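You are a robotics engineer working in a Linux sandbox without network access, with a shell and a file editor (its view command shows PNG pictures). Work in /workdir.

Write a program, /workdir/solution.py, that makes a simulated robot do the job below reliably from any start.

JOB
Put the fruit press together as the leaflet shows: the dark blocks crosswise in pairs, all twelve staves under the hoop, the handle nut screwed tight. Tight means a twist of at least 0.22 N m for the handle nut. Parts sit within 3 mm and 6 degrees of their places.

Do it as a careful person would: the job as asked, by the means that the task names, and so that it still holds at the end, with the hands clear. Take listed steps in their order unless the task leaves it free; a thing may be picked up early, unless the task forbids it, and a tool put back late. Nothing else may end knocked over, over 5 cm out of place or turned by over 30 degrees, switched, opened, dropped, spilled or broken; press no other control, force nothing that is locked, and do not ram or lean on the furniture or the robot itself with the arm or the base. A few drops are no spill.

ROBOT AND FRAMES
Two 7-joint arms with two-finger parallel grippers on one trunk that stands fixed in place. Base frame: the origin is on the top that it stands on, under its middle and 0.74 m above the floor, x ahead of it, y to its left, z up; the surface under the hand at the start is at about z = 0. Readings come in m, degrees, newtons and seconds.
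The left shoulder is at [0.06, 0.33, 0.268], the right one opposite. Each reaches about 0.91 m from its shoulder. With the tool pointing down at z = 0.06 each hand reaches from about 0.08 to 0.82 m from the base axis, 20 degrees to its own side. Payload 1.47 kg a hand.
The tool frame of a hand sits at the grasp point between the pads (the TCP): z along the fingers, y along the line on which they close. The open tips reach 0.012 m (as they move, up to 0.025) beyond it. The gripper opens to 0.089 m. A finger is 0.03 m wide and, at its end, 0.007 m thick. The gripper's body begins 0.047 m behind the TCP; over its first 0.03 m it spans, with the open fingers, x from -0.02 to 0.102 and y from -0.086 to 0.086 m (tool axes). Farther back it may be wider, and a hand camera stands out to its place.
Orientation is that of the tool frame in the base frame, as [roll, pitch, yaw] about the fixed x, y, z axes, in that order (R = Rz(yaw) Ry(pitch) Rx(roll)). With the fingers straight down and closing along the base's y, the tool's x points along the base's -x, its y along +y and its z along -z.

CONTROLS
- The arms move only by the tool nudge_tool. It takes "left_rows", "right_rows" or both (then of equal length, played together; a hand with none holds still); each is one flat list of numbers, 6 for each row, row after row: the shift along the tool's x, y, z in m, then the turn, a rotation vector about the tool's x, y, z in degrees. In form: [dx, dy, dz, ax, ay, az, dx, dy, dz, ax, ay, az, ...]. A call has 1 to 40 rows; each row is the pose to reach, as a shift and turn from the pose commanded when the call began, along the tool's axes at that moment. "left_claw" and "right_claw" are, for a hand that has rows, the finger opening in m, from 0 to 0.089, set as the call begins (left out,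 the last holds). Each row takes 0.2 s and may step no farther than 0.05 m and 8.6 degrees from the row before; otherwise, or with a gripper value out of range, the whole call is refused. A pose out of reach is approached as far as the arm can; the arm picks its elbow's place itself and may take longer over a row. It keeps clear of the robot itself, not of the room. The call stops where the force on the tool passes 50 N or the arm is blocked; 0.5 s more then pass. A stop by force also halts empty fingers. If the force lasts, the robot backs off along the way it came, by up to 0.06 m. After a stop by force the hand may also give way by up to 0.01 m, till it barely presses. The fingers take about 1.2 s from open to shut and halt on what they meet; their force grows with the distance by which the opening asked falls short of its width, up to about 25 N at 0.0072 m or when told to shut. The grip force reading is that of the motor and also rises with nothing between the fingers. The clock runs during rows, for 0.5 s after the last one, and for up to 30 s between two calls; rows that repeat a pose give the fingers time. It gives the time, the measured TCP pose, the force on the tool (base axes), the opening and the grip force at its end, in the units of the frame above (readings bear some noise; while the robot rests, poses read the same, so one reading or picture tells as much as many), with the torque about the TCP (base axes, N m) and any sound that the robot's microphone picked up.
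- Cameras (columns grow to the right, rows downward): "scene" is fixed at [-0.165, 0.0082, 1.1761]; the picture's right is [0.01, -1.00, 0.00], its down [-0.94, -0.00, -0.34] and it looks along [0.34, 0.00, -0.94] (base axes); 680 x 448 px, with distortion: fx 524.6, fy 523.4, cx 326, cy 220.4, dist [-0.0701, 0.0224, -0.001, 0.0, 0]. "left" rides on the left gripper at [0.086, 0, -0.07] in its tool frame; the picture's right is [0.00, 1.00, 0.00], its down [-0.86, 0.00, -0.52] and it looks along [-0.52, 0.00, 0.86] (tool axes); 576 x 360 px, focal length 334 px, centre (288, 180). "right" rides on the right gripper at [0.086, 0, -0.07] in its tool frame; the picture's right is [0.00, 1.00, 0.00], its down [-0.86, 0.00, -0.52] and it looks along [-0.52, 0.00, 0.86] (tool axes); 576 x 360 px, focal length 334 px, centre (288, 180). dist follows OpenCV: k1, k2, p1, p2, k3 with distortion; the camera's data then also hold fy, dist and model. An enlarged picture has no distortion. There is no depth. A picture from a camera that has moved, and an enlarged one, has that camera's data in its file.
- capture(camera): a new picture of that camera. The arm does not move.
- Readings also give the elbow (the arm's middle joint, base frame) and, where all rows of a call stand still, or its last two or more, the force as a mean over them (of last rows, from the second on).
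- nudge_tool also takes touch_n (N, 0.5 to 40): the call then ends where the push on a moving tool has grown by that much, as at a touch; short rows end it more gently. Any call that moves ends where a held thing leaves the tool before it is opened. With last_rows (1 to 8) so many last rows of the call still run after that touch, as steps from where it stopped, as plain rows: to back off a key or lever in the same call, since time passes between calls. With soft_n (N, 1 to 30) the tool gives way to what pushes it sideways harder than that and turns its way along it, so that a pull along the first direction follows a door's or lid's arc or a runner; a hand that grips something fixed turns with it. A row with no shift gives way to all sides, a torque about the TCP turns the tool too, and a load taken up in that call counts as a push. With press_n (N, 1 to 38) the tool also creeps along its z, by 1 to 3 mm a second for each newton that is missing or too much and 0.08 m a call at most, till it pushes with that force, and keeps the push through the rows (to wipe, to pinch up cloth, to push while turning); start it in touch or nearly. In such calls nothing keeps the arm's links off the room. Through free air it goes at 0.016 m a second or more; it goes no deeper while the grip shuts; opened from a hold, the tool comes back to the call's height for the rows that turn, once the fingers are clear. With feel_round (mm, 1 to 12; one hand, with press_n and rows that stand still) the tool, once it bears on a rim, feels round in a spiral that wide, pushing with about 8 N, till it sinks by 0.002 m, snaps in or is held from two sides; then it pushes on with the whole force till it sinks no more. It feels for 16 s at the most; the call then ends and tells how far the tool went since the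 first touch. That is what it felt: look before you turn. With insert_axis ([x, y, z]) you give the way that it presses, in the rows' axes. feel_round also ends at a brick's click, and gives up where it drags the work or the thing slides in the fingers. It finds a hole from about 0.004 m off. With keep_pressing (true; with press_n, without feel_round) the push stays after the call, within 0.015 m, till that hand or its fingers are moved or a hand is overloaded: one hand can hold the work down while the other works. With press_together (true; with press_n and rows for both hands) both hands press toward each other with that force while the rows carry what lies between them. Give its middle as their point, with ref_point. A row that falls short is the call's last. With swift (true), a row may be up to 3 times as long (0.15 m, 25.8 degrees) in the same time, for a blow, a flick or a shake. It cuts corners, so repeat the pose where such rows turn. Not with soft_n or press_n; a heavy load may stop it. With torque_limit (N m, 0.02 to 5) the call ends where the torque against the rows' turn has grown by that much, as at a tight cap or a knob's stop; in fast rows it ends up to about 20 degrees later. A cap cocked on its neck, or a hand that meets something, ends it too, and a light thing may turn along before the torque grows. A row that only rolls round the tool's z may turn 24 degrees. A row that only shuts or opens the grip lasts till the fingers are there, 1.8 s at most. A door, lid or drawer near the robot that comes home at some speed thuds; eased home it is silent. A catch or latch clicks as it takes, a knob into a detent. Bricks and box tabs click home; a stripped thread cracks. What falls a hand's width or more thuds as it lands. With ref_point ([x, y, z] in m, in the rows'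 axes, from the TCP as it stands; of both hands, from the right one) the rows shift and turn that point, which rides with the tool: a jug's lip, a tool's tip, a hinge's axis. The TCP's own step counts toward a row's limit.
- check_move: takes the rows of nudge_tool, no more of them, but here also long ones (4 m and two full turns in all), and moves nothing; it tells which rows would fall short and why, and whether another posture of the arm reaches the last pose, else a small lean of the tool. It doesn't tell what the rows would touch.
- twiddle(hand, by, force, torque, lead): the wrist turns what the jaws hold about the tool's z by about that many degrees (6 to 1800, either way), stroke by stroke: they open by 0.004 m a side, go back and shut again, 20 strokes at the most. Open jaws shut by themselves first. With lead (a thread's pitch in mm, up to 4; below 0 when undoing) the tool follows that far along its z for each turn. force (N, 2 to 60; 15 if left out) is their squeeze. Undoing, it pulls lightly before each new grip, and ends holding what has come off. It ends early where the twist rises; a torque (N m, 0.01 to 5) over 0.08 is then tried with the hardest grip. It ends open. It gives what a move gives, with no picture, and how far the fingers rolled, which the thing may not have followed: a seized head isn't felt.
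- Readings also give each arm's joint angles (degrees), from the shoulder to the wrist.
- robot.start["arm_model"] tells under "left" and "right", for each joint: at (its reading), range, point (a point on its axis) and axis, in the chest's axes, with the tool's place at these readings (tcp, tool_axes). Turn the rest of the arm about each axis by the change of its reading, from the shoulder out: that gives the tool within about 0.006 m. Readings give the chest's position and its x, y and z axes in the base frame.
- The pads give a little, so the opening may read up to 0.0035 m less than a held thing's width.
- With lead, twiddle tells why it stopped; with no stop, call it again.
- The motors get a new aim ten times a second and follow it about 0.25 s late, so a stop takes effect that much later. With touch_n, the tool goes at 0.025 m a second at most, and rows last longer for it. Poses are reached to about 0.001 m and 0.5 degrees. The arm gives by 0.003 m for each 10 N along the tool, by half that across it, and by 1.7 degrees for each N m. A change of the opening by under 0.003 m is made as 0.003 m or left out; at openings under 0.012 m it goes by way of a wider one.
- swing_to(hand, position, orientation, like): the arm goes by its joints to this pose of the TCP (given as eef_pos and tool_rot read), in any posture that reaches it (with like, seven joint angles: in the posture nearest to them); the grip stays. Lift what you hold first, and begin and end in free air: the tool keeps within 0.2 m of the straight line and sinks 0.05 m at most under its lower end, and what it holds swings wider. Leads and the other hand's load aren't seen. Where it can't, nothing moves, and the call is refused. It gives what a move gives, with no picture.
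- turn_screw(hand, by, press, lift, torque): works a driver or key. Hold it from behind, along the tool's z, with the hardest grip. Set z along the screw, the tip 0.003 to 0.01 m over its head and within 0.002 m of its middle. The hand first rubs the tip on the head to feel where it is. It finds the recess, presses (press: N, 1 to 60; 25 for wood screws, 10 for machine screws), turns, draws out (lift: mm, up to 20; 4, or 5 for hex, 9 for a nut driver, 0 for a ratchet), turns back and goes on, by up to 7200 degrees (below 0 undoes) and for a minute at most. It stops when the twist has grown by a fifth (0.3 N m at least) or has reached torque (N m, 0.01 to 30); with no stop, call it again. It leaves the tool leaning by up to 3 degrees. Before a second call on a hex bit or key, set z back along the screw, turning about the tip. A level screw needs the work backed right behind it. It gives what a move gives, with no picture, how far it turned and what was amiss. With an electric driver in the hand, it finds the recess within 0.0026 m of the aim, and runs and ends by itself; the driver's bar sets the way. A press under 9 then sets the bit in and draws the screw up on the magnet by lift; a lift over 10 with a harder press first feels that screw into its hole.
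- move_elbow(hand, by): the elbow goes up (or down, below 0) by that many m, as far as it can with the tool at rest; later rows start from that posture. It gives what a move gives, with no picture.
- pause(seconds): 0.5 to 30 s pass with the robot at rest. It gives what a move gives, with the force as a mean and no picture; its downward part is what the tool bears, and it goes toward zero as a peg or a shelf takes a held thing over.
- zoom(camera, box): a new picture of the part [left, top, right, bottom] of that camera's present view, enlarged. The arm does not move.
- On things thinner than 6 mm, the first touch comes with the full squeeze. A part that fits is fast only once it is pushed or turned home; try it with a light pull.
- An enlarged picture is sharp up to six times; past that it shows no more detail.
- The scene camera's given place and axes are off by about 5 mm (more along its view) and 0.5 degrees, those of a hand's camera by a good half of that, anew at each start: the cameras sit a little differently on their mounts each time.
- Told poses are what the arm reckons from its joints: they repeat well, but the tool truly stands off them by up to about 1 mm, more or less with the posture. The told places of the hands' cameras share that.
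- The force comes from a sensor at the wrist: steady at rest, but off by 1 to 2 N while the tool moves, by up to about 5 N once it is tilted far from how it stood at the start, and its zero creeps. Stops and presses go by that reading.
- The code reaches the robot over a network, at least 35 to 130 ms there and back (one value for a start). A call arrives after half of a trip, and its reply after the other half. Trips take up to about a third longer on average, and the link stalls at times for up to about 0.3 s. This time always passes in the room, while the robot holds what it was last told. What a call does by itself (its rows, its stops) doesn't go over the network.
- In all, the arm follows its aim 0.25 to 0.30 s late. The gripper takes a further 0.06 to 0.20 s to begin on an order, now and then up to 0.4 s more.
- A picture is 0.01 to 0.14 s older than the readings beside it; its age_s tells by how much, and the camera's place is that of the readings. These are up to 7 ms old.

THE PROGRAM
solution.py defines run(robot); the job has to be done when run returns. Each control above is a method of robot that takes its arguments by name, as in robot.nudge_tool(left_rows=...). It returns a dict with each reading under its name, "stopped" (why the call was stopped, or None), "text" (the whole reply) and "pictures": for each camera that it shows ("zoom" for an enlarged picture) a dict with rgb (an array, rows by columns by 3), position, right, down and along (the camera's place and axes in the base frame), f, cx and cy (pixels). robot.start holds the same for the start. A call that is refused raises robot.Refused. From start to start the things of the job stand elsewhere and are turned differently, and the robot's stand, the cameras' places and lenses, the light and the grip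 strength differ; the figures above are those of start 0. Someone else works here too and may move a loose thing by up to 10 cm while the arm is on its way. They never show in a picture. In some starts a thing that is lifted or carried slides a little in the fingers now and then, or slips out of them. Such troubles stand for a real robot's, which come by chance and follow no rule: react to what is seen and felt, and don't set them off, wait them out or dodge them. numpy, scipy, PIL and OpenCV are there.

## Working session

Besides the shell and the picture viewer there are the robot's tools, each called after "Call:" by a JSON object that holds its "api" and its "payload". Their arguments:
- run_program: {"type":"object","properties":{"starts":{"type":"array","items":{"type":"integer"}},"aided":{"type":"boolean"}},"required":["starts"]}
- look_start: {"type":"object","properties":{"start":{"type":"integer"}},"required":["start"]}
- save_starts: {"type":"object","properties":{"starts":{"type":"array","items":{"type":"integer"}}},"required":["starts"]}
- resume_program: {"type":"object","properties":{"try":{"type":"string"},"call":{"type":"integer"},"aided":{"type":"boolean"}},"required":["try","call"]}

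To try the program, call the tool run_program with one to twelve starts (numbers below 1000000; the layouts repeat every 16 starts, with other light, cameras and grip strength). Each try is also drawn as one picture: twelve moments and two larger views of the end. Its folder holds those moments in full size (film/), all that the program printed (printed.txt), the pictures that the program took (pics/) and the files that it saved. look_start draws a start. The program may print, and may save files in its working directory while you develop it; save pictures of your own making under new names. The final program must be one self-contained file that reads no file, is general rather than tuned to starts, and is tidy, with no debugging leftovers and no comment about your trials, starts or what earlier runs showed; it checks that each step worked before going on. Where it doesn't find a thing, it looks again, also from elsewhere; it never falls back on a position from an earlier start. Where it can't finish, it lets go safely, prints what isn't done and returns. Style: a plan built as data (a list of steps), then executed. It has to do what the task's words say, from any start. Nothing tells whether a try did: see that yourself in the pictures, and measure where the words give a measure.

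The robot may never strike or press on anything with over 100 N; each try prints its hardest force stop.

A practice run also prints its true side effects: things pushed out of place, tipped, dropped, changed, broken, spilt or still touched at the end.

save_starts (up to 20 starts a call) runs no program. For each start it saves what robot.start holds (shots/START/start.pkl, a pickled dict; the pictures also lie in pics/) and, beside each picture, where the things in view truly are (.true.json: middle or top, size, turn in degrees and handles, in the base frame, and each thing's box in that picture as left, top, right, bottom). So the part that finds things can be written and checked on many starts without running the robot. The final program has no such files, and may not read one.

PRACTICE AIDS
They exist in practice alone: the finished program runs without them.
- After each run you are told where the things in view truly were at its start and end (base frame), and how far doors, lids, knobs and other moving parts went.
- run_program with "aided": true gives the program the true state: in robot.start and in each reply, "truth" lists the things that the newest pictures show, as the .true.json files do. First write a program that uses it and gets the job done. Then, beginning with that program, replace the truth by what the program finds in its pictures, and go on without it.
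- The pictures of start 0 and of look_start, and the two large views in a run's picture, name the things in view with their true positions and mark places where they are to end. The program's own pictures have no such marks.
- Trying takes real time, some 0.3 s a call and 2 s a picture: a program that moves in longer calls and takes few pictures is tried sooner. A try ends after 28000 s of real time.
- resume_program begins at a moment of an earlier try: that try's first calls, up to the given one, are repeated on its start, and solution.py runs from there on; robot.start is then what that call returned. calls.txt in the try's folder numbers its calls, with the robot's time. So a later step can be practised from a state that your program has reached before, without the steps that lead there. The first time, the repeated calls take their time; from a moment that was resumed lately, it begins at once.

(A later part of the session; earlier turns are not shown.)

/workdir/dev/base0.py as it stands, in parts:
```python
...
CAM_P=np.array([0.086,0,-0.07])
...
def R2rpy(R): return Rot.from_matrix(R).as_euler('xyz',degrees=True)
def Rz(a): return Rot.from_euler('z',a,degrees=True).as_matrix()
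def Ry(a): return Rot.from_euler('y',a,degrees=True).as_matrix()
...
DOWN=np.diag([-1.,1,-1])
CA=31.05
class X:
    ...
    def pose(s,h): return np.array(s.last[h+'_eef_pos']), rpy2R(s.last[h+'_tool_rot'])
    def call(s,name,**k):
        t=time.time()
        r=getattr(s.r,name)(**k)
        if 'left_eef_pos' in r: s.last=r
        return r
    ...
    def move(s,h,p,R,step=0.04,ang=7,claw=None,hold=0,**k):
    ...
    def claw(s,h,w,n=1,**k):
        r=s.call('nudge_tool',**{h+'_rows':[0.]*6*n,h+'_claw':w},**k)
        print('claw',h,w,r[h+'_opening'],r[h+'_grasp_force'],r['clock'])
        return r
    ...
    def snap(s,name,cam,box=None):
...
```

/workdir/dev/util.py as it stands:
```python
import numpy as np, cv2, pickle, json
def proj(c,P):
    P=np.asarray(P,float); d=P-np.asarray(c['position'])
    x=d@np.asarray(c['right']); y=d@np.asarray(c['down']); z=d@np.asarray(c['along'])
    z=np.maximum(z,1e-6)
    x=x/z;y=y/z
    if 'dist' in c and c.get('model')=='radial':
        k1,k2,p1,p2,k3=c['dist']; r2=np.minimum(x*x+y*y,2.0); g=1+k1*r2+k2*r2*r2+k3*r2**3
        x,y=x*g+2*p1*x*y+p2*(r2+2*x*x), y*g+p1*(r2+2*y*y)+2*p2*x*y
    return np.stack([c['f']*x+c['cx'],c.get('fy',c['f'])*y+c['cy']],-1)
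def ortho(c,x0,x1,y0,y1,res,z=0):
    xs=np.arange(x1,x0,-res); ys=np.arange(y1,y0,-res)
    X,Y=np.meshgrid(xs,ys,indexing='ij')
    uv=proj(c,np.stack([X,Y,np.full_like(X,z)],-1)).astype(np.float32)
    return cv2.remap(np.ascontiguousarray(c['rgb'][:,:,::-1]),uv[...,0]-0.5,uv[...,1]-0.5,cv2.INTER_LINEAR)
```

View /workdir/tmp/a.png

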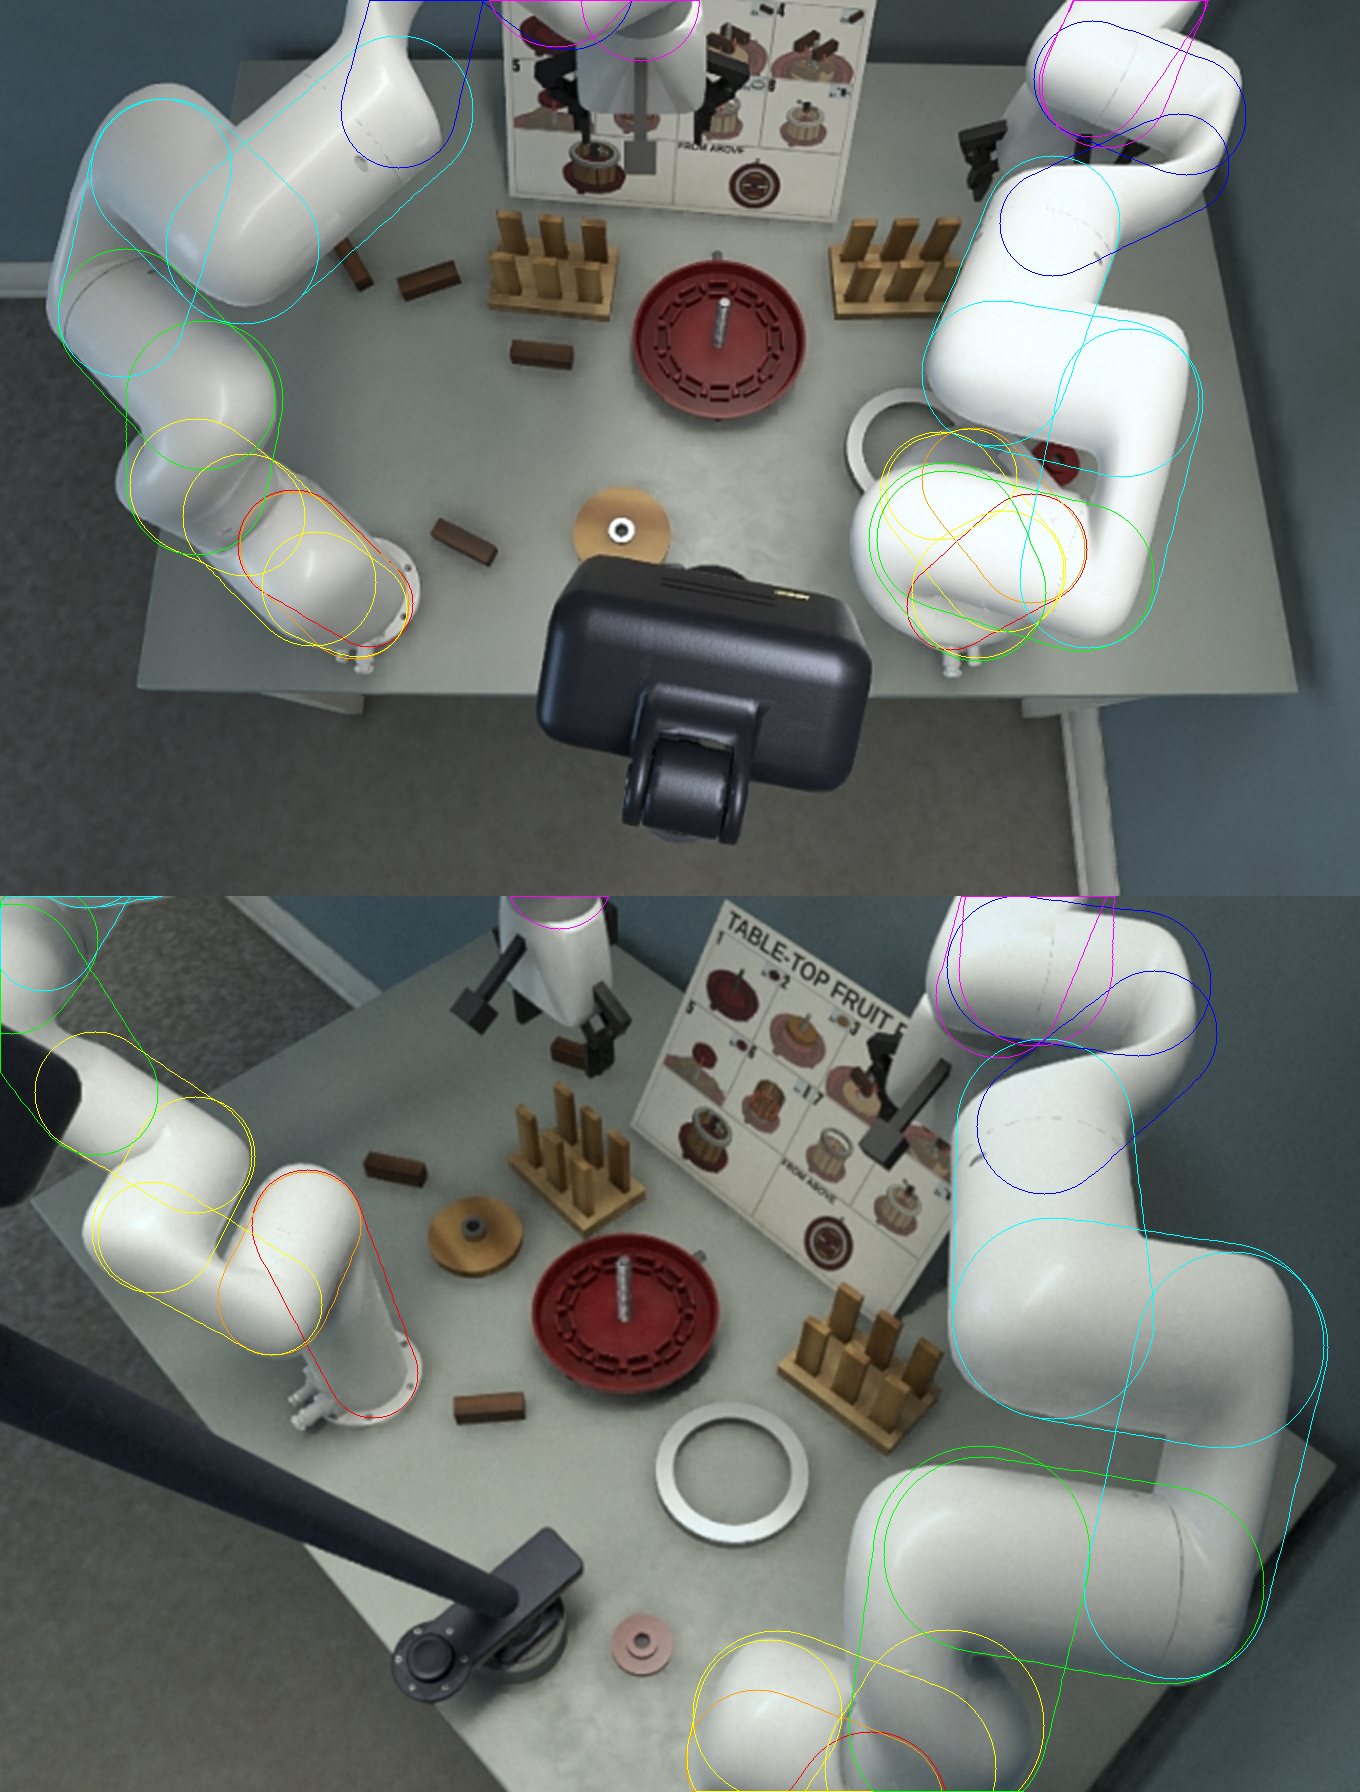

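```bash
cd /workdir; cat > dev/kin0.py <<'EOF'
LINKS=[(0,(0,0,-.268),(0,0,0),.052),(1,(0,0,0),(0,.08,0),.05),
(2,(0,.085,0),(0,.085,.11),.045),(2,(0,.08,.11),(0,0,.11),.052),(2,(0,0,.11),(0,0,.2),.05),
(3,(0,0,.2),(.0525,0.015,.293),.052),(3,(.0525,0.015,.293),(.0525,-.075,.293),.047),
(4,(.0525,-.08,.293),(-.025,-.08,.375),.045),(4,(-.025,-.075,.375),(-.025,0,.375),.047),(4,(-.025,0,.375),(-.025,0,.5),.045),
(5,(-.025,0,.5),(-.025,-.065,.59),.035),(5,(-.025,-.06,.6355),(-.025,0.01,.6355),.043),
(6,(-.025,0,.6355),(-.101,0,.62),.046),(6,(-.101,0,.61),(-.101,0,.72),.044)]
def rodr(a,ang):
    K=np.array([[0,-a[2],a[1]],[a[2],0,-a[0]],[-a[1],a[0],0]])
    s=np.sin(ang)[:,None,None];c=np.cos(ang)[:,None,None]
    return np.eye(3)+s*K+(1-c)*(K@K)
class Arm:
    def __init__(s,m,chest,hand):
        s.hand=hand
        s.at=np.array(m['at']);s.lim=np.array(m['range'])
        s.A=np.array(m['axis']);s.A/=np.linalg.norm(s.A,axis=1)[:,None]
        s.P=np.array(m['point'])+chest;s.tcp=np.array(m['tcp'])+chest
        u,_,v=np.linalg.svd(np.array(m['tool_axes']).T);s.Rt=u@v
        Rs,ts=s.chain(np.zeros((1,7)));sg=np.array([1,-1 if hand=='left' else 1,1])
        L=[];C=[];r=[]
        for l,a,b,rad in LINKS:
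            a=np.array(a)*sg+s.P[0];b=np.array(b)*sg+s.P[0]
            for k in np.linspace(0,1,int(np.linalg.norm(a-b)/.04)+2):
                L.append(l);C.append(Rs[0,l].T@(a*k+b*(1-k)-ts[0,l]));r.append(rad)
        s.L=np.array(L);s.C=np.array(C);s.r=np.array(r)
    def chain(s,q):
        n=len(q);R=np.tile(np.eye(3),(n,1,1));t=np.zeros((n,3));Rs=[R];ts=[t]
        for i in range(7):
            Ri=rodr(s.A[i],np.radians(q[:,i]-s.at[i]))
            t=t+np.einsum('nij,nj->ni',R,s.P[i]-Ri@s.P[i]);R=R@Ri;Rs.append(R);ts.append(t)
        return np.stack(Rs,1),np.stack(ts,1)
    def fk(s,q):
        Rs,ts=s.chain(q);p=Rs[:,7]@s.tcp+ts[:,7];R=Rs[:,7]@s.Rt
        A=np.einsum('nkij,kj->nki',Rs[:,:7],s.A);P=np.einsum('nkij,kj->nki',Rs[:,:7],s.P)+ts[:,:7]
        J=np.concatenate([np.cross(A,p[:,None]-P),A*.3],2).transpose(0,2,1)
        return p,R,J
    def balls(s,q):
        Rs,ts=s.chain(q)
        return np.einsum('nkij,kj->nki',Rs[:,s.L],s.C)+ts[:,s.L]
    def ik(s,p,R,q,it=40,fix=None):
        q=np.array(q,float)
        for _ in range(it):
            pp,RR,J=s.fk(q)
            e=np.concatenate([p-pp,.3*Rot.from_matrix(R@RR.transpose(0,2,1)).as_rotvec()],1)
            if fix is not None: J[:,:,fix]=0
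            d=np.einsum('nji,nj->ni',J,np.linalg.solve(J@J.transpose(0,2,1)+1e-4*np.eye(6),e[...,None])[...,0])
            d*=np.minimum(1,.5/np.maximum(np.abs(d).max(1),1e-9))[:,None]
            q+=np.degrees(d); q=(q+180)%360-180; q[:,3]=(q[:,3]+90)%360-90
        ok=(np.linalg.norm(e,axis=1)<3e-4)&(q>s.lim[:,0]+3).all(1)&(q<s.lim[:,1]-3).all(1)
        return q,ok
    def postures(s,p,R):
        sg=-1 if s.hand=='left' else 1
        az=sg*np.degrees(np.arctan2(p[1]-s.P[0][1],p[0]-s.P[0][0]))
        seeds=[[az-q3,q2,q3,110,0,80,0] for q3 in np.arange(-170,171,10) for q2 in(-30,20)]
        q,ok=s.ik(p,R,seeds,fix=2)
        return q[ok]
    def swivel(s,q):
        Rs,ts=s.chain(np.array([q],float));P=np.einsum('kij,kj->ki',Rs[0,:7],s.P)+ts[0,:7]
        n=P[5]-P[0];n/=np.linalg.norm(n);e=P[3]-P[0];e-=n*(e@n);u=np.array([0,0,1.])-n*n[2]
        return np.degrees(np.arctan2(np.cross(u,e)@n,u@e))*(1 if s.hand=='right' else -1)
EOF
cat dev/base0.py dev/kin0.py > tmp/t.py; cat >> tmp/t.py <<'EOF'
np.set_printoptions(precision=2,suppress=True,linewidth=160)
s=pickle.load(open('shots/12/start.pkl','rb'))
a=Arm(s['arm_model']['right'],np.array(s['chest position']),'right')
for p in ([.32,.18,.15],[.25,-.25,.03]):
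  t=time.time();Q=a.postures(np.array(p),DOWN);print(time.time()-t)
  B=a.balls(Q)
  for q,b in zip(Q,B): print(q,round(a.swivel(q)),round((b[:,1]-a.r).min(),3))
l=Arm(s['arm_model']['left'],np.array(s['chest position']),'left')
for q in [[80.1,-47,-47.1,116,-32.9,98.6,-141.7],[97.8, -24.7, -59.2, 118.0, -32.8, 67.2, -130.1],[139.1, -24.7, -99.3, 112.2, -3.3, 87.0, -135.2],[94.3, -35.9, -38.6, 144.9, -22.5, 66.8, -108.9],[101.0, -49.5, -49.1, 145.3, -35.8, 76.4, -166.1]]: print(l.swivel(q))
for i in range(16):
    s=pickle.load(open(f'shots/{i}/start.pkl','rb'));print(i,l.swivel(s['left_joint angles']),a.swivel(s['right_joint angles']))
EOF
python3 tmp/t.py
```

```text
0.027578115463256836
[-125.58  -24.   -170.     98.75   -4.79   57.68 -113.86] 4 -0.426
[-125.58  -24.   -170.     98.75   -4.79   57.68 -113.86] 4 -0.426
[-134.07  -24.97 -160.     98.64   -9.79   58.12 -110.6 ] 9 -0.436
[-134.07  -24.97 -160.     98.64   -9.79   58.12 -110.6 ] 9 -0.436
[-142.37  -26.7  -150.     98.43  -15.2    58.96 -107.11] 13 -0.443
[-142.37  -26.7  -150.     98.43  -15.2    58.96 -107.11] 13 -0.443
[-150.32  -29.41 -140.     98.08  -21.3    60.34 -103.23] 19 -0.449
[-150.32  -29.41 -140.     98.08  -21.3    60.34 -103.23] 19 -0.449
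[-157.69  -33.41 -130.     97.57  -28.37   62.57  -98.87] 26 -0.454
[-157.69  -33.41 -130.     97.57  -28.37   62.57  -98.87] 26 -0.454
[-164.13  -39.11 -120.     96.83  -36.7    66.09  -93.97] 34 -0.457
[-164.13  -39.11 -120.     96.83  -36.7    66.09  -93.97] 34 -0.457
[-169.14  -46.92 -110.     95.85  -46.38   71.46  -88.73] 45 -0.458
[-169.14  -46.92 -110.     95.85  -46.38   71.46  -88.73] 45 -0.458
[ 119.11   68.28  -90.     93.69   68.32   88.64 -154.32] -73 -0.419
[-171.9   -80.1   -80.     93.01  -79.45   99.31  -77.16] 89 -0.459
[ 118.22   56.85  -80.     94.72   57.12   79.06 -150.28] -58 -0.418
[ 115.14   46.91  -70.     95.84   46.37   71.46 -145.26] -45 -0.414
[ 115.14   46.91  -70.     95.84   46.37   71.46 -145.26] -45 -0.414
[ 110.12   39.09  -60.     96.82   36.68   66.09 -140.03] -34 -0.407
[ 110.12   39.09  -60.     96.82   36.68   66.09 -140.03] -34 -0.407
[ 103.69   33.39  -50.     97.57   28.36   62.57 -135.13] -26 -0.399
[ 103.69   33.39  -50.     97.57   28.36   62.57 -135.13] -26 -0.399
[  96.32   29.39  -40.     98.09   21.28   60.34 -130.77] -19 -0.389
[  96.32   29.39  -40.     98.09   21.28   60.34 -130.77] -19 -0.389
[  88.37   26.68  -30.     98.43   15.19   58.96 -126.89] -13 -0.382
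[  88.37   26.68  -30.     98.43   15.19   58.96 -126.89] -13 -0.382
[  80.07   24.94  -20.     98.65    9.78   58.12 -123.4 ] -9 -0.382
[  80.07   24.94  -20.     98.65    9.78   58.12 -123.4 ] -9 -0.382
[  71.58   23.97  -10.     98.76    4.79   57.67 -120.14] -4 -0.382
[  71.58   23.97  -10.     98.76    4.79   57.67 -120.14] -4 -0.382
[  63.     23.66    0.     98.8    -0.     57.53 -117.  ] 0 -0.382
[  63.     23.66    0.     98.8    -0.     57.53 -117.  ] 0 -0.382
[  54.42   23.97   10.     98.77   -4.8    57.67 -113.86] 4 -0.382
[  54.42   23.97   10.     98.77   -4.8    57.67 -113.86] 4 -0.382
[  45.93   24.94   20.     98.65   -9.79   58.12 -110.61] 9 -0.382
[  45.93   24.94   20.     98.65   -9.79   58.12 -110.61] 9 -0.382
[  37.63   26.68   30.     98.44  -15.2    58.95 -107.11] 13 -0.382
[  37.63   26.68   30.     98.44  -15.2    58.95 -107.11] 13 -0.382
[  29.68   29.39   40.     98.1   -21.29   60.34 -103.24] 19 -0.382
[  29.68   29.39   40.     98.1   -21.29   60.34 -103.24] 19 -0.382
[ 22.31  33.38  50.    97.58 -28.36  62.57 -98.87] 26 -0.382
[ 22.31  33.38  50.    97.58 -28.36  62.57 -98.87] 26 -0.382
[ 15.87  39.09  60.    96.84 -36.69  66.08 -93.97] 34 -0.382
[ 15.87  39.09  60.    96.84 -36.69  66.08 -93.97] 34 -0.382
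[ 10.86  46.9   70.    95.86 -46.37  71.45 -88.73] 45 -0.382
[ 10.86  46.9   70.    95.86 -46.37  71.45 -88.73] 45 -0.382
[  7.77  56.84  80.    94.74 -57.12  79.05 -83.72] 58 -0.382
[  7.77  56.84  80.    94.74 -57.12  79.05 -83.72] 58 -0.382
[ -60.88  -68.3    90.     93.7    68.33   88.64 -154.32] -73 -0.382
[  6.88  68.28  90.    93.71 -68.33  88.63 -79.68] 73 -0.382
[ -61.78  -56.87  100.     94.72   57.13   79.05 -150.28] -58 -0.382
[ -61.78  -56.87  100.     94.72   57.13   79.05 -150.28] -58 -0.382
[ -64.86  -46.92  110.     95.84   46.38   71.46 -145.26] -45 -0.382
[ -64.86  -46.92  110.     95.84   46.38   71.46 -145.26] -45 -0.382
[ -69.87  -39.11  120.     96.82   36.69   66.09 -140.03] -34 -0.382
[ -69.87  -39.11  120.     96.82   36.69   66.09 -140.03] -34 -0.382
[ -76.31  -33.41  130.     97.57   28.36   62.57 -135.13] -26 -0.382
[ -76.31  -33.41  130.     97.57   28.36   62.57 -135.13] -26 -0.382
[ -83.68  -29.41  140.     98.08   21.29   60.34 -130.77] -19 -0.382
[ -83.68  -29.41  140.     98.08   21.29   60.34 -130.77] -19 -0.382
[ -91.63  -26.7   150.     98.43   15.2    58.96 -126.89] -13 -0.382
[ -91.63  -26.7   150.     98.43   15.2    58.96 -126.89] -13 -0.382
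[ -99.93  -24.97  160.     98.64    9.78   58.12 -123.39] -9 -0.394
[ -99.93  -24.97  160.     98.64    9.78   58.12 -123.39] -9 -0.394
[-108.42  -24.    170.     98.75    4.79   57.68 -120.14] -4 -0.405
[-108.42  -24.    170.     98.75    4.79   57.68 -120.14] -4 -0.405
0.025145292282104492
[ 164.13   38.58 -120.    177.68   57.56   39.79  167.28] -33 -0.457
[ 164.13   38.58 -120.    177.68   57.56   39.79  167.28] -33 -0.457
[ 156.8    47.8  -110.    176.39   67.03   49.13  161.28] -44 -0.453
[ 156.8    47.8  -110.    176.39   67.03   49.13  161.28] -44 -0.453
[ 150.08   66.55 -100.    175.04   77.94   67.5   155.37] -65 -0.449
[ 150.08   66.55 -100.    175.04   77.94   67.5   155.37] -65 -0.449
[146.68 102.77 -90.   174.35  91.28 102.72 152.47] -102 -0.447
[  78.95 -102.63  -90.    174.36  -91.26  102.56 -106.83] 102 -0.676
[  75.54  -66.49  -80.    175.06  -77.93   67.43 -109.74] 65 -0.678
[  75.54  -66.49  -80.    175.06  -77.93   67.43 -109.74] 65 -0.678
[  68.81  -47.79  -70.    176.41  -67.04   49.11 -115.65] 44 -0.641
[  68.81  -47.79  -70.    176.41  -67.04   49.11 -115.65] 44 -0.641
[  61.48  -38.58  -60.    177.69  -57.58   39.78 -121.64] 33 -0.606
[  61.48  -38.58  -60.    177.69  -57.58   39.78 -121.64] 33 -0.606
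[-15.86 -38.59  60.   177.69  57.57  39.78 167.28] -33 -0.382
[-15.86 -38.59  60.   177.69  57.57  39.78 167.28] -33 -0.382
[-23.19 -47.8   70.   176.4   67.03  49.12 161.29] -44 -0.382
[-23.19 -47.8   70.   176.4   67.03  49.12 161.29] -44 -0.382
[-29.91 -66.52  80.   175.05  77.93  67.46 155.37] -65 -0.382
[-29.91 -66.52  80.   175.05  77.93  67.46 155.37] -65 -0.382
[ -81.24  -19.78   90.    156.63 -137.82  -30.25  -29.29] -20 -0.382
[ -33.32 -102.71   90.    174.35   91.27  102.65  152.47] -102 -0.382
[-104.45   66.53  100.    175.06  -77.94   67.48 -109.73] 65 -0.678
[-104.45   66.53  100.    175.06  -77.94   67.48 -109.73] 65 -0.678
[-111.17   47.81  110.    176.41  -67.04   49.13 -115.64] 44 -0.641
[-118.5    38.59  120.    177.69  -57.57   39.79 -121.63] 33 -0.606
[-118.5    38.59  120.    177.69  -57.57   39.79 -121.63] 33 -0.606
55.78686091744583
26.782308022737503
26.77321188335348
27.117729948088282
46.155382192252844
0 -0.12114674162308516 -34.84529664016996
1 4.176206601352295 47.37685073653069
2 27.264510452891056 7.526703446316639
3 44.53442471381802 8.27802109822304
4 39.811311439637706 1.0364875775965816
5 1.1103998716753354 50.50213842626856
6 1.7204172696890243 -26.73871966899969
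7 21.600740068019974 3.855394754615317
8 26.253123190566704 1.9138703908345445
9 53.88955698716504 -2.1071169922186823
10 0.2636757896637118 65.27377782724128
11 -0.9792094935779845 37.409587412524616
12 55.94055953441603 3.8722671721574784
13 18.72496897288508 11.92223985205846
14 21.79975838362891 13.919518350474037
15 19.13735147434182 21.58550206026919
```

```bash
cd /workdir; cat >> dev/util.py <<'EOF'
def ray(c,uv):
    uv=np.asarray(uv,float)
    x=(uv[...,0]-c['cx'])/c['f'];y=(uv[...,1]-c['cy'])/c.get('fy',c['f'])
    if 'dist' in c:
        k1,k2=c['dist'][:2];x0,y0=x,y
        for _ in range(8):
            r2=x*x+y*y;g=1+k1*r2+k2*r2*r2;x=x0/g;y=y0/g
    return x[...,None]*np.asarray(c['right'])+y[...,None]*np.asarray(c['down'])+np.asarray(c['along'])
def hit(c,uv,z):
    d=ray(c,uv);p=np.asarray(c['position']);return p+d*((z-p[2])/d[...,2])[...,None]
EOF
python3 -c "
import sys; sys.path.insert(0,'dev')
from util import *
c=pickle.load(open(f'shots/1/start.pkl','rb'))['pictures']['scene']
for n,uv,z in(('plate',(245,264),.02),('hoop',(446,252),.015),('collar',(527,267),.01),('nut',(527,160),.015),('pan',(339,187),.135)): print(n,hit(c,uv,z))
print([ (t['centre'],t['yaw']) for t in json.load(open('shots/1/pics/000_scene.true.json'))['things']])
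"
cat > dev/x1.py <<'EOF'
class Y(X):
    def __init__(s,robot):
        X.__init__(s,robot)
        s.arm={h:Arm(robot.start['arm_model'][h],np.array(robot.start['chest position']),h) for h in('left','right')}
    def q(s,h): return np.array(s.last[h+'_joint angles'])
    def swing(s,h,p,R,sw=0,wall=-0.62):
        a=s.arm[h];Q=a.postures(np.array(p,float),R)
        if not len(Q): print('NO IK',p); return False
        B=a.balls(Q);q0=s.q(h)
        c=np.array([abs(a.swivel(q)-sw) for q in Q])+.15*np.abs(Q-q0)[:,:6].sum(1)+3000*np.maximum(0,wall-(B[:,:,1]-a.r).min(1))+.5*np.maximum(0,np.abs(Q[:,2])-90)+200*(Q[:,5]<0)
        q=Q[np.argmin(c)]
        try: r=s.call('swing_to',hand=h,position=[float(v) for v in p],orientation=[float(v) for v in R2rpy(R)],like=[float(v) for v in q])
        except s.r.Refused as e: print('REFUSED',e); return False
        print('swing',h,np.round(p,3),'err',np.round((np.array(r[h+'_eef_pos'])-p)*1000,1),'want',np.round(q),'got',r[h+'_joint angles'],'sw',round(a.swivel(s.q(h))),r['stopped'],r['clock'])
        return True
    def vpose(s,target,dist,az,el):
        R=Rz(az)@Ry((el-(90-CA)))@DOWN
        along=R@np.array([-np.sin(np.radians(CA)),0,np.cos(np.radians(CA))])
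        return np.array(target)-dist*along-R@CAM_P,R
    def look(s,h,name,target,dist,az,el,size):
        p,R=s.vpose(target,dist,az,el)
        p0,R0=s.pose(h)
        if p0[2]<0.2: s.move(h,[p0[0],p0[1],0.22],R0)
        up=np.array([p[0],p[1],max(p[2],0.22)])
        if not s.swing(h,up,R): return
        s.move(h,p,R,hold=1)
        print('  sw',round(s.arm[h].swivel(s.q(h))))
        w=333.5*size/dist/2
        s.snap(name,h,[288-1.6*w,180-w,288+1.6*w,180+w] if w<175 else None)
EOF
cat dev/base0.py dev/kin0.py dev/x1.py > solution.py; cat >> solution.py <<'EOF'
def run(robot):
    x=Y(robot)
    x.move('right',[0.45,-0.27,0.32],DOWN)
    x.swing('right',[0.4,-0.3,0.3],DOWN,-30)
    print(x.last['text'])
    for d in ([0,0,-.02],[0,0,-.05],[0,0,.05],[.05,0,0],[-.1,0,0],[0,.1,0],[0,0,0],[0,-.1,0]):
        p,R=x.pose('right'); x.move('right',p+d,R); print('  sw',round(x.arm['right'].swivel(x.q('right'))))
    x.swing('left',[0.35,0.35,0.3],DOWN,0)
    nut=[0.463,-0.485,0.014];col=[0.253,-0.452,0.012];hoop=[0.283,-0.284,0.01];plate=[0.266,0.131,0.015];pan=[.368,-.07,.05]
    for i,(az,el) in enumerate([(0,90),(0,45),(90,50),(-90,50),(45,70)]):
        x.look('right',f'nut{i}',nut,0.2,az,el,0.11)
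    for i,(az,el) in enumerate([(0,90),(-60,45),(-90,60),(180,60)]):
        x.look('right',f'col{i}',col,0.2,az,el,0.07)
    for i,(az,el) in enumerate([(0,90),(90,45),(180,60),(-90,60)]):
        x.look('right',f'hoop{i}',hoop,0.25,az,el,0.17)
    for i,(az,el) in enumerate([(0,90),(90,45),(0,60),(180,60),(90,75)]):
        x.look('right',f'panR{i}',pan,0.28,az,el,0.22)
    x.swing('right',[0.35,-0.3,0.3],DOWN,0)
    for i,(az,el) in enumerate([(0,90),(-90,45),(180,60),(0,60)]):
        x.look('left',f'plate{i}',plate,0.22,az,el,0.12)
    for i,(az,el) in enumerate([(0,90),(-90,45),(0,60),(180,60),(-90,75),(0,35)]):
        x.look('left',f'panL{i}',pan,0.28,az,el,0.22)
    x.swing('left',[0.35,0.05,0.25],DOWN,0)
    p,R=x.vpose([0.33,0.05,0.3],0.3,90,10)
    x.swing('right',p,R,0)
    x.snap('g0','right',[108,67,468,293])
    x.swing('left',[0.35,0.05,0.25],Rz(90)@DOWN,0)
    x.snap('g1','right',[108,67,468,293])
    x.claw('left',0.022)
    x.snap('g2','right',[108,67,468,293])
    x.snap('f22','left')
    x.claw('left',0.01)
    x.snap('g3','right',[108,67,468,293])
    x.snap('f10','left')
    x.claw('left',0.05)
    x.snap('g4','right',[108,67,468,293])
    x.snap('f50','left')
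EOF
```

```text
plate [0.26256098 0.13015343 0.02      ]
hoop [ 0.28248431 -0.2817419   0.015     ]
collar [ 0.24862921 -0.44826713  0.01      ]
nut [ 0.48845119 -0.47807173  0.015     ]
pan [ 0.38126298 -0.06122309  0.135     ]
[([0.368, -0.07, 0.068], -90.0), ([0.465, 0.225, 0.056], 2.0), ([0.467, 0.175, 0.056], 2.0), ([0.469, 0.125, 0.056], 2.0), ([0.521, 0.227, 0.056], 2.0), ([0.523, 0.177, 0.056], 2.0), ([0.525, 0.127, 0.056], 2.0), ([0.46, -0.231, 0.056], -13.0), ([0.449, -0.28, 0.056], -13.0), ([0.438, -0.329, 0.056], -13.0), ([0.515, -0.243, 0.056], -13.0), ([0.504, -0.292, 0.056], -13.0), ([0.493, -0.341, 0.056], -13.0), ([0.362, 0.129, 0.013], 96.0), ([0.089, 0.198, 0.013], -163.0), ([0.311, 0.22, 0.013], -3.0)]
```

```bash
cd /workdir; sed -i 's/nut=\[0.463,-0.485,0.014\];col=\[0.253,-0.452,0.012\];hoop=\[0.283,-0.284,0.01\];plate=\[0.266,0.131,0.015\]/nut=[0.48,-0.485,0.014];col=[0.242,-0.455,0.012];hoop=[0.275,-0.288,0.01];plate=[0.256,0.124,0.015]/' solution.py
```

```text
(no output)
```

Call:
{"api": "run_program", "payload": {"starts": [1], "aided": true}}

```text
start 1: the program ran to its end; ended at 220 s after 127 calls; force stops 0; side effects: none; picture: runs/005_start1/film.png
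truly, at the start (base frame, m): press pan middle [0.368, -0.07, 0.068], turned -90.0 degrees; oak stave middle [0.465, 0.225, 0.056], turned 2.0 degrees; oak stave middle [0.467, 0.175, 0.056], turned 2.0 degrees; oak stave middle [0.469, 0.125, 0.056], turned 2.0 degrees; oak stave middle [0.521, 0.227, 0.056], turned 2.0 degrees; oak stave middle [0.523, 0.177, 0.056], turned 2.0 degrees; oak stave middle [0.525, 0.127, 0.056], turned 2.0 degrees; oak stave middle [0.46, -0.231, 0.056], turned -13.0 degrees; oak stave middle [0.449, -0.28, 0.056], turned -13.0 degrees; oak stave middle [0.438, -0.329, 0.056], turned -13.0 degrees; oak stave middle [0.515, -0.243, 0.056], turned -13.0 degrees; oak stave middle [0.504, -0.292, 0.056], turned -13.0 degrees; oak stave middle [0.493, -0.341, 0.056], turned -13.0 degrees; dark press block middle [0.362, 0.129, 0.013], turned 96.0 degrees; dark press block middle [0.089, 0.198, 0.013], turned -163.0 degrees; dark press block middle [0.311, 0.22, 0.013], turned -3.0 degrees
truly, at the end (base frame, m): press pan middle [0.368, -0.07, 0.068], turned -90.0 degrees; oak stave middle [0.465, 0.225, 0.056], turned 2.0 degrees; oak stave middle [0.467, 0.175, 0.056], turned 2.0 degrees; oak stave middle [0.469, 0.125, 0.056], turned 2.0 degrees; oak stave middle [0.521, 0.227, 0.056], turned 2.0 degrees; oak stave middle [0.523, 0.177, 0.056], turned 2.0 degrees; oak stave middle [0.525, 0.127, 0.056], turned 2.0 degrees; oak stave middle [0.46, -0.231, 0.056], turned -13.0 degrees; oak stave middle [0.438, -0.329, 0.056], turned -13.0 degrees; dark press block middle [0.362, 0.129, 0.013], turned 96.0 degrees; dark press block middle [0.089, 0.198, 0.013], turned -163.0 degrees; dark press block middle [0.311, 0.22, 0.013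], turned -3.0 degrees; dark press block middle [0.395, 0.403, 0.013], turned -131.0 degrees; oak pressing disc middle [0.243, 0.118, 0.015], turned -73.0 degrees; pressure plate middle [0.235, -0.461, 0.01], turned 137.0 degrees; basket hoop middle [0.267, -0.293, 0.009], turned -104.0 degrees
51.0, -41.0, -1.3, 153.1, 0.2, 68.6, -129.9] [] t 170.5
swing left [ 0.406 -0.07   0.226] err [-0.4  0.  -0.1] want [  40.   32.    0.   74.   20.   98. -142.] got [38.0, 31.8, 2.8, 74.6, 18.2, 97.6, -140.8] sw 2 None 173.1
move left [ 0.4056 -0.07    0.2257] err [ 0.9  0.6 -0.2] stop None F [0.3, 0.4, 0.2] q [37.8, 32.3, 2.8, 73.9, 18.4, 98.2, -140.8] [] t 174.1
  sw 2
swing left [0.368 0.028 0.22 ] err [ 0.  -0.2  0. ] want [ 40. -13.   0. 135.  14.  50. 122.] got [35.5, -12.9, 4.3, 134.8, 15.2, 49.9, 120.8] sw -1 None 180.2
move left [0.368  0.0277 0.2008] err [-0.4  0.5 -0.5] stop None F [0.2, 0.0, 0.3] q [35.5, -11.4, 4.3, 136.6, 16.1, 47.1, 119.5] [] t 181.3
  sw -1
swing left [ 0.313 -0.07   0.221] err [ 0.1 -0.2  0.1] want [  47.    2.   10.  116.    1.   63. -123.] got [49.1, 1.5, 8.2, 116.3, 0.8, 62.7, -122.9] sw 0 None 187.1
move left [ 0.3127 -0.07    0.2209] err [0.2 0.  0.1] stop None F [0.1, 0.1, 0.2] q [49.1, 1.5, 8.2, 116.3, 0.8, 62.7, -122.9] [] t 188.1
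  sw 0
swing left [ 0.423 -0.07   0.221] err [ 0.1 -0.1 -0.3] want [ 48.  13.   0. 102.  -1.  64.  48.] got [50.1, 13.4, -2.2, 101.6, -0.4, 64.4, 48.2] sw -1 None 192.4
move left [ 0.4233 -0.07    0.2209] err [ 0.2 -0.3  0.6] stop None F [-0.1, 0.2, 0.1] q [50.1, 13.3, -2.2, 101.6, -0.5, 64.5, 48.2] [] t 193.5
  sw -1
swing left [ 0.368 -0.061  0.229] err [ 0.6 -0.4  0.1] want [ 56.  16.   0.  95.  -9.  82. 148.] got [55.7, 16.2, 0.2, 94.7, -8.8, 82.6, 148.3] sw 0 None 196.5
move left [ 0.368  -0.0608  0.2294] err [-0.9  0.5 -0.1] stop None F [0.7, -0.1, 0.1] q [55.9, 15.6, 0.3, 95.6, -9.3, 82.0, 148.2] [] t 197.6
  sw 0
swing left [ 0.246 -0.07   0.22 ] err [-0.6 -0.3 -0.1] want [ 75.  -9.   0. 132. -29.  54. -89.] got [71.9, -9.2, 2.9, 131.8, -28.1, 54.1, -89.2] sw -1 None 203.2
move left [ 0.2456 -0.07    0.1815] err [ 0.7  0.7 -0.3] stop None F [0.7, -0.1, 0.0] q [71.0, -5.9, 3.3, 134.9, -31.3, 48.8, -85.2] [] t 204.2
  sw 0
swing left [0.35 0.05 0.25] err [ 0.3 -0.2  0.2] want [  44.  -14.    0.  128.    0.   66. -136.] got [43.7, -13.4, 0.3, 127.3, 0.2, 66.2, -136.0] sw 0 None 206.2
swing right [ 0.33  -0.136  0.371] err [0.9 0.2 0.2] want [  4. -42.   0. 142.  50.  81.  85.] got [3.1, -41.6, 0.3, 141.6, 49.9, 80.9, 84.5] sw 0 None 212.0
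swing left [0.35 0.05 0.25] err [ 0.4  0.4 -0.4] want [ 44. -14.   0. 128.   0.  66. -46.] got [43.3, -13.5, 0.5, 127.5, 0.2, 66.0, -46.2] sw 0 None 214.8
claw left 0.022 0.0225 0.0 216.8
claw left 0.01 0.0088 0.0 218.3
claw left 0.05 0.05 0.0 220.0
```

```bash
cd /workdir/runs/005_start1; cut -c1-220 printed.txt | head -75; cat > /workdir/dev/mont.py <<'EOF'
import sys,cv2,numpy as np
out=sys.argv[1];cols=int(sys.argv[2]);ims=[]
for f in sys.argv[3:]:
    im=cv2.imread(f)
    if im is None: print('missing',f);continue
    im=cv2.resize(im,(576,int(576*im.shape[0]/im.shape[1]))) if im.shape[1]!=576 else im
    cv2.putText(im,f.split('/')[-1][:-4],(4,16),0,.55,(0,255,255),1);ims.append(im)
H=max(i.shape[0] for i in ims);ims=[np.pad(i,((0,H-i.shape[0]),(0,0),(0,0))) for i in ims]
while len(ims)%cols: ims.append(np.zeros_like(ims[0]))
cv2.imwrite(out,np.vstack([np.hstack(ims[i:i+cols]) for i in range(0,len(ims),cols)]))
EOF
python3 /workdir/dev/mont.py /workdir/tmp/a.png 3 nut?.png col?.png hoop?.png plate[01].png; python3 /workdir/dev/mont.py /workdir/tmp/b.png 2 g?.png f??.png; python3 -c "
import pickle,glob
seen={}
for f in glob.glob('*.pkl'):
    for t in pickle.load(open(f,'rb'))['truth'] or []: seen[(t['name'])]=t
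for v in seen.values(): print(v)"
```

```text
move right [ 0.45 -0.27  0.32] err [ 0.7 -0.3  0.2] stop None F [-0.3, 0.3, 0.1] q [79.9, -33.7, -54.4, 116.9, -26.9, 85.1, -146.8] [] t 1.1
swing right [ 0.4 -0.3  0.3] err [-0.2  0.2 -0.4] want [-33. -32.  30. 130.  16.  79. 170.] got [-32.5, -31.9, 29.5, 130.3, 15.4, 78.5, 170.1] sw -22 None 8.1
clock: 8.1
left_eef_pos: [0.4912, 0.055, 0.3508]
left_tool_rot: [-180.0, 0.0, -180.0]
left_contact_force: [-0.1, 0.2, 0.2]
left_torque: [-0.03, -0.03, 0.0]
left_opening: 0.0887
left_grasp_force: 0.0
left_joint angles: [8.7, 7.6, 26.1, 88.5, -3.3, 84.7, -145.1]
left_elbow: [0.1411, 0.294, 0.5519]
right_eef_pos: [0.3998, -0.2998, 0.2996]
right_tool_rot: [180.0, 0.0, 179.9]
right_contact_force: [0.0, 0.1, 0.3]
right_torque: [-0.01, 0.0, 0.0]
right_opening: 0.0887
right_grasp_force: 0.0
right_joint angles: [-32.5, -31.9, 29.5, 130.3, 15.4, 78.5, 170.1]
right_elbow: [-0.0239, -0.246, 0.5409]
chest position: [-0.0, -0.0002, 0.2681]
chest axes: [[1.0, 0.0, 0.0], [0.0, 1.0, 0.0], [0.0, 0.0, 1.0]]
move right [ 0.3998 -0.2998  0.2796] err [ 0.4 -0.1  0.5] stop None F [-0.2, 0.0, 0.1] q [-32.3, -31.7, 30.2, 133.3, 15.8, 75.3, 169.9] [] t 8.9
  sw -22
move right [ 0.4002 -0.2999  0.2301] err [ 0.   0.  -0.5] stop None F [-0.2, 0.1, -0.1] q [-32.0, -30.1, 32.4, 140.3, 17.1, 66.7, 169.9] [] t 10.0
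  sw -20
move right [ 0.4002 -0.2999  0.2796] err [-0.3 -0.1  0.4] stop None F [0.0, 0.1, -0.2] q [-32.3, -31.9, 30.2, 133.5, 15.9, 75.2, 169.9] [] t 11.1
  sw -22
move right [ 0.4499 -0.3     0.28  ] err [0.2 0.3 0.2] stop None F [0.1, -0.2, 0.0] q [-35.4, -20.7, 34.5, 125.1, 12.1, 72.6, 173.8] [] t 12.1
  sw -15
move right [ 0.3501 -0.2997  0.2802] err [-0.4  0.2 -0.9] stop None F [0.1, -0.2, -0.1] q [-29.2, -42.9, 26.3, 140.7, 17.9, 79.3, 167.4] [] t 13.4
  sw -28
move right [ 0.3497 -0.1995  0.2793] err [-0.4 -0.2  0.7] stop None F [-0.3, 0.0, 0.3] q [-42.1, -52.9, 45.9, 134.8, 34.9, 88.1, 168.7] [] t 14.8
  sw -54
move right [ 0.3493 -0.1997  0.28  ] err [ 0.1 -0.7  0. ] stop None F [-0.2, 0.2, 0.1] q [-42.0, -52.8, 45.8, 134.8, 34.9, 88.1, 168.7] [] t 15.6
  sw -54
move right [ 0.3494 -0.3004  0.28  ] err [ 0.4 -0.2 -0.3] stop None F [0.2, -0.1, 0.0] q [-49.7, -51.8, 38.5, 139.2, 29.6, 86.2, 154.4] [] t 16.9
  sw -47
swing left [0.35 0.35 0.3 ] err [-0.1  0.2 -0.2] want [-18. -38.  10. 138.   6.  80. 169.] got [-17.8, -38.1, 10.3, 137.8, 6.2, 80.0, 169.4] sw -10 None 23.9
swing right [ 0.518 -0.485  0.22 ] err [ 0.5 -0.6 -0.1] want [-15.  29.   0.  78.  -8. 103. 166.] got [-13.2, 29.3, -2.1, 78.1, -6.9, 102.5, 165.3] sw -1 None 26.3
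move right [ 0.5176 -0.485   0.1097] err [-0.9  0.9 -0.3] stop None F [0.2, -0.4, -0.1] q [-12.5, 34.5, -2.9, 88.4, -6.5, 87.3, 166.5] [] t 27.8
  sw -2
move right [ 0.5167 -0.4841  0.22  ] err [-0.1 -0.4  0.2] stop None F [-0.1, -0.2, 0.1] q [-11.4, 29.1, -4.2, 78.5, -6.3, 102.4, 164.4] [] t 29.2
swing right [ 0.439 -0.485  0.22 ] err [-0.8 -0.7 -0.3] want [-25. -20.   0. 142.   8.  45. 150.] got [-24.7, -19.9, -0.2, 142.3, 8.4, 45.1, 150.0] sw 0 None 31.3
move right [ 0.4389 -0.485   0.1082] err [-0.   0.   0.2] stop None F [-0.1, 0.2, -0.3] q [-23.0, -6.6, -0.2, 150.8, 13.1, 23.5, 145.3] [] t 32.8
  sw 0
move right [ 0.4389 -0.485   0.22  ] err [-0.1  0.2  0.7] stop None F [-0.2, -0.3, 0.1] q [-25.1, -19.9, 0.6, 142.2, 8.0, 45.1, 150.4] [] t 34.1
swing right [ 0.48  -0.518  0.22 ] err [-0.2  0.1 -0.2] want [-28.   2.   0. 116.   9.  67.  59.] got [-24.1, 1.6, -3.6, 115.9, 8.6, 66.7, 58.6] sw 0 None 36.8
move right [ 0.48   -0.5177  0.1114] err [-0.2  0.6  0.1] stop None F [-0.1, -0.2, 0.4] q [-23.8, 10.2, -3.6, 124.4, 11.6, 50.2, 54.9] [] t 38.3
  sw -1
move right [ 0.4798 -0.5171  0.22  ] err [ 0.6 -0.1  0.5] stop None F [0.2, -0.2, -0.1] q [-23.4, 1.8, -4.5, 115.6, 9.0, 67.1, 58.4] [] t 39.7
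swing right [ 0.48  -0.452  0.22 ] err [-0.5  0.3 -0.1] want [-12.  -7.   0. 127. -10.  59. -97.] got [-11.9, -7.1, -0.3, 126.9, -10.4, 58.6, -96.9] sw 0 None 43.6
move right [ 0.48   -0.4523  0.1114] err [0.5 0.3 0.5] stop None F [0.0, -0.1, 0.2] q [-12.1, 2.8, -0.9, 135.3, -13.5, 40.6, -92.8] [] t 45.1
  sw 0
move right [ 0.4805 -0.452   0.22  ] err [-0.4 -0.4 -0.2] stop None F [-0.2, 0.2, 0.2] q [-11.5, -7.0, -0.7, 126.8, -10.4, 58.5, -96.8] [] t 46.5
swing right [ 0.482 -0.483  0.22 ] err [-0.1 -0.   0.1] want [-15.   1.   0. 117. -10.  68. 124.] got [-17.0, 0.7, 1.5, 116.9, -10.1, 68.3, 123.7] sw 0 None 51.7
move right [ 0.4818 -0.4832  0.1168] err [ 0.3  0.3 -0.5] stop None F [-0.4, 0.3, 0.6] q [-16.6, 8.5, 0.8, 125.5, -12.7, 51.9, 127.5] [] t 53.2
  sw 0
move right [ 0.4821 -0.4829  0.22  ] err [-0.1 -0.1  0.6] stop None F [-0.4, 0.2, -0.1] q [-16.1, 0.4, 0.8, 117.1, -10.5, 68.0, 124.1] [] t 54.5
swing right [ 0.28  -0.455  0.22 ] err [ 0.1 -0.3  0.2] want [-20. -17.   0. 135. -10.  91. 163.] got [-20.3, -17.3, 0.3, 135.5, -9.9, 90.9, 162.5] sw 0 None 56.2
move right [ 0.2796 -0.455   0.1077] err [-0.9  0.2 -0.2] stop None F [-0.2, -0.4, 0.4] q [-20.8, -6.3, 0.2, 145.4, -11.1, 70.8, 165.8] [] t 57.6
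  sw 0
move right [ 0.2787 -0.4548  0.22  ] err [0.8 0.  0.1] stop None F [0.1, -0.5, 0.2] q [-20.5, -17.0, 0.8, 135.5, -10.0, 91.1, 162.5] [] t 59.0
swing right [ 0.221 -0.419  0.22 ] err [ 0.1 -0.2  0.2] want [ -17.  -80.    0.  170.  -10.   80. -136.] got [-18.0, -80.4, 0.6, 170.4, -8.8, 79.7, -137.0] sw -2 None 65.7
move right [ 0.2215 -0.4194  0.1062] err [ 0.3 -0.3 11.2] stop None F [0.0, 0.3, 0.0] q [33.4, -115.8, -52.9, 181.4, -67.9, 115.4, -92.1] [] t 68.3
  sw 105
move right [ 0.2218 -0.4197  0.22  ] err [ 0.7 -1.2 -0.5] stop None F [0.0, 0.4, 0.1] q [43.3, -96.3, -28.3, 164.9, -44.9, 110.5, -89.3] [] t 70.5
swing right [ 0.242 -0.44   0.22 ] err [ 0.3 -0.3 -0.4] want [ -32.  -56.    0.  160.    1.   76. -122.] got [-29.4, -55.6, -2.0, 159.9, -1.0, 76.2, -120.2] sw 3 None 73.0
move right [ 0.242  -0.4397  0.1136] err [-0.4  0.1  0.8] stop None F [-0.2, -0.1, 0.3] q [-29.6, -48.3, -3.1, 174.6, -1.6, 54.2, -120.7] [] t 74.4
  sw 3
move right [ 0.2416 -0.4396  0.22  ] err [-0.3  0.3 -0.3] stop None F [-0.4, -0.1, 0.2] q [-29.3, -56.0, -2.3, 160.2, -0.9, 76.2, -120.3] [] t 75.8
swing right [ 0.257 -0.455  0.22 ] err [ 0.1 -1.1 -0.2] want [-33. -51.   0. 158.   1.  72. -33.] got [-32.0, -51.1, -1.0, 158.3, -0.1, 72.1, -32.5] sw 1 None 78.4
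move right [ 0.2573 -0.455   0.1136] err [-0.6  0.4  0.2] stop None F [0.0, -0.2, 0.1] q [-31.5, -42.8, -1.6, 172.5, -0.7, 49.3, -32.1] [] t 79.9
  sw 1
move right [ 0.2567 -0.4546  0.22  ] err [ 0.1 -0.3  0.1] stop None F [-0.3, 0.1, 0.0] q [-30.9, -52.0, -1.7, 158.7, -0.9, 72.1, -31.6] [] t 81.3
swing right [ 0.313 -0.288  0.22 ] err [ 0.  -0.9 -0.5] want [  28.  -15.  -20.  133.   -0.   92. -170.] got [26.3, -14.9, -18.7, 132.5, 0.2, 92.5, -170.6] sw 6 None 84.8
{'name': 'press pan', 'centre': [0.368, -0.07, 0.068], 'size': [0.206, 0.223, 0.135], 'yaw': -90.0, 'tilt': 0, 'foot_top_z': [0.0, 0.135]}
{'name': 'oak stave', 'centre': [0.493, -0.341, 0.056], 'size': [0.01, 0.028, 0.1], 'yaw': -13.0, 'tilt': 0, 'foot_top_z': [0.006, 0.106]}
{'name': 'dark press block', 'centre': [0.311, 0.22, 0.013], 'size': [0.074, 0.022, 0.026], 'yaw': -3.0, 'tilt': 0, 'foot_top_z': [0.0, 0.026]}
```

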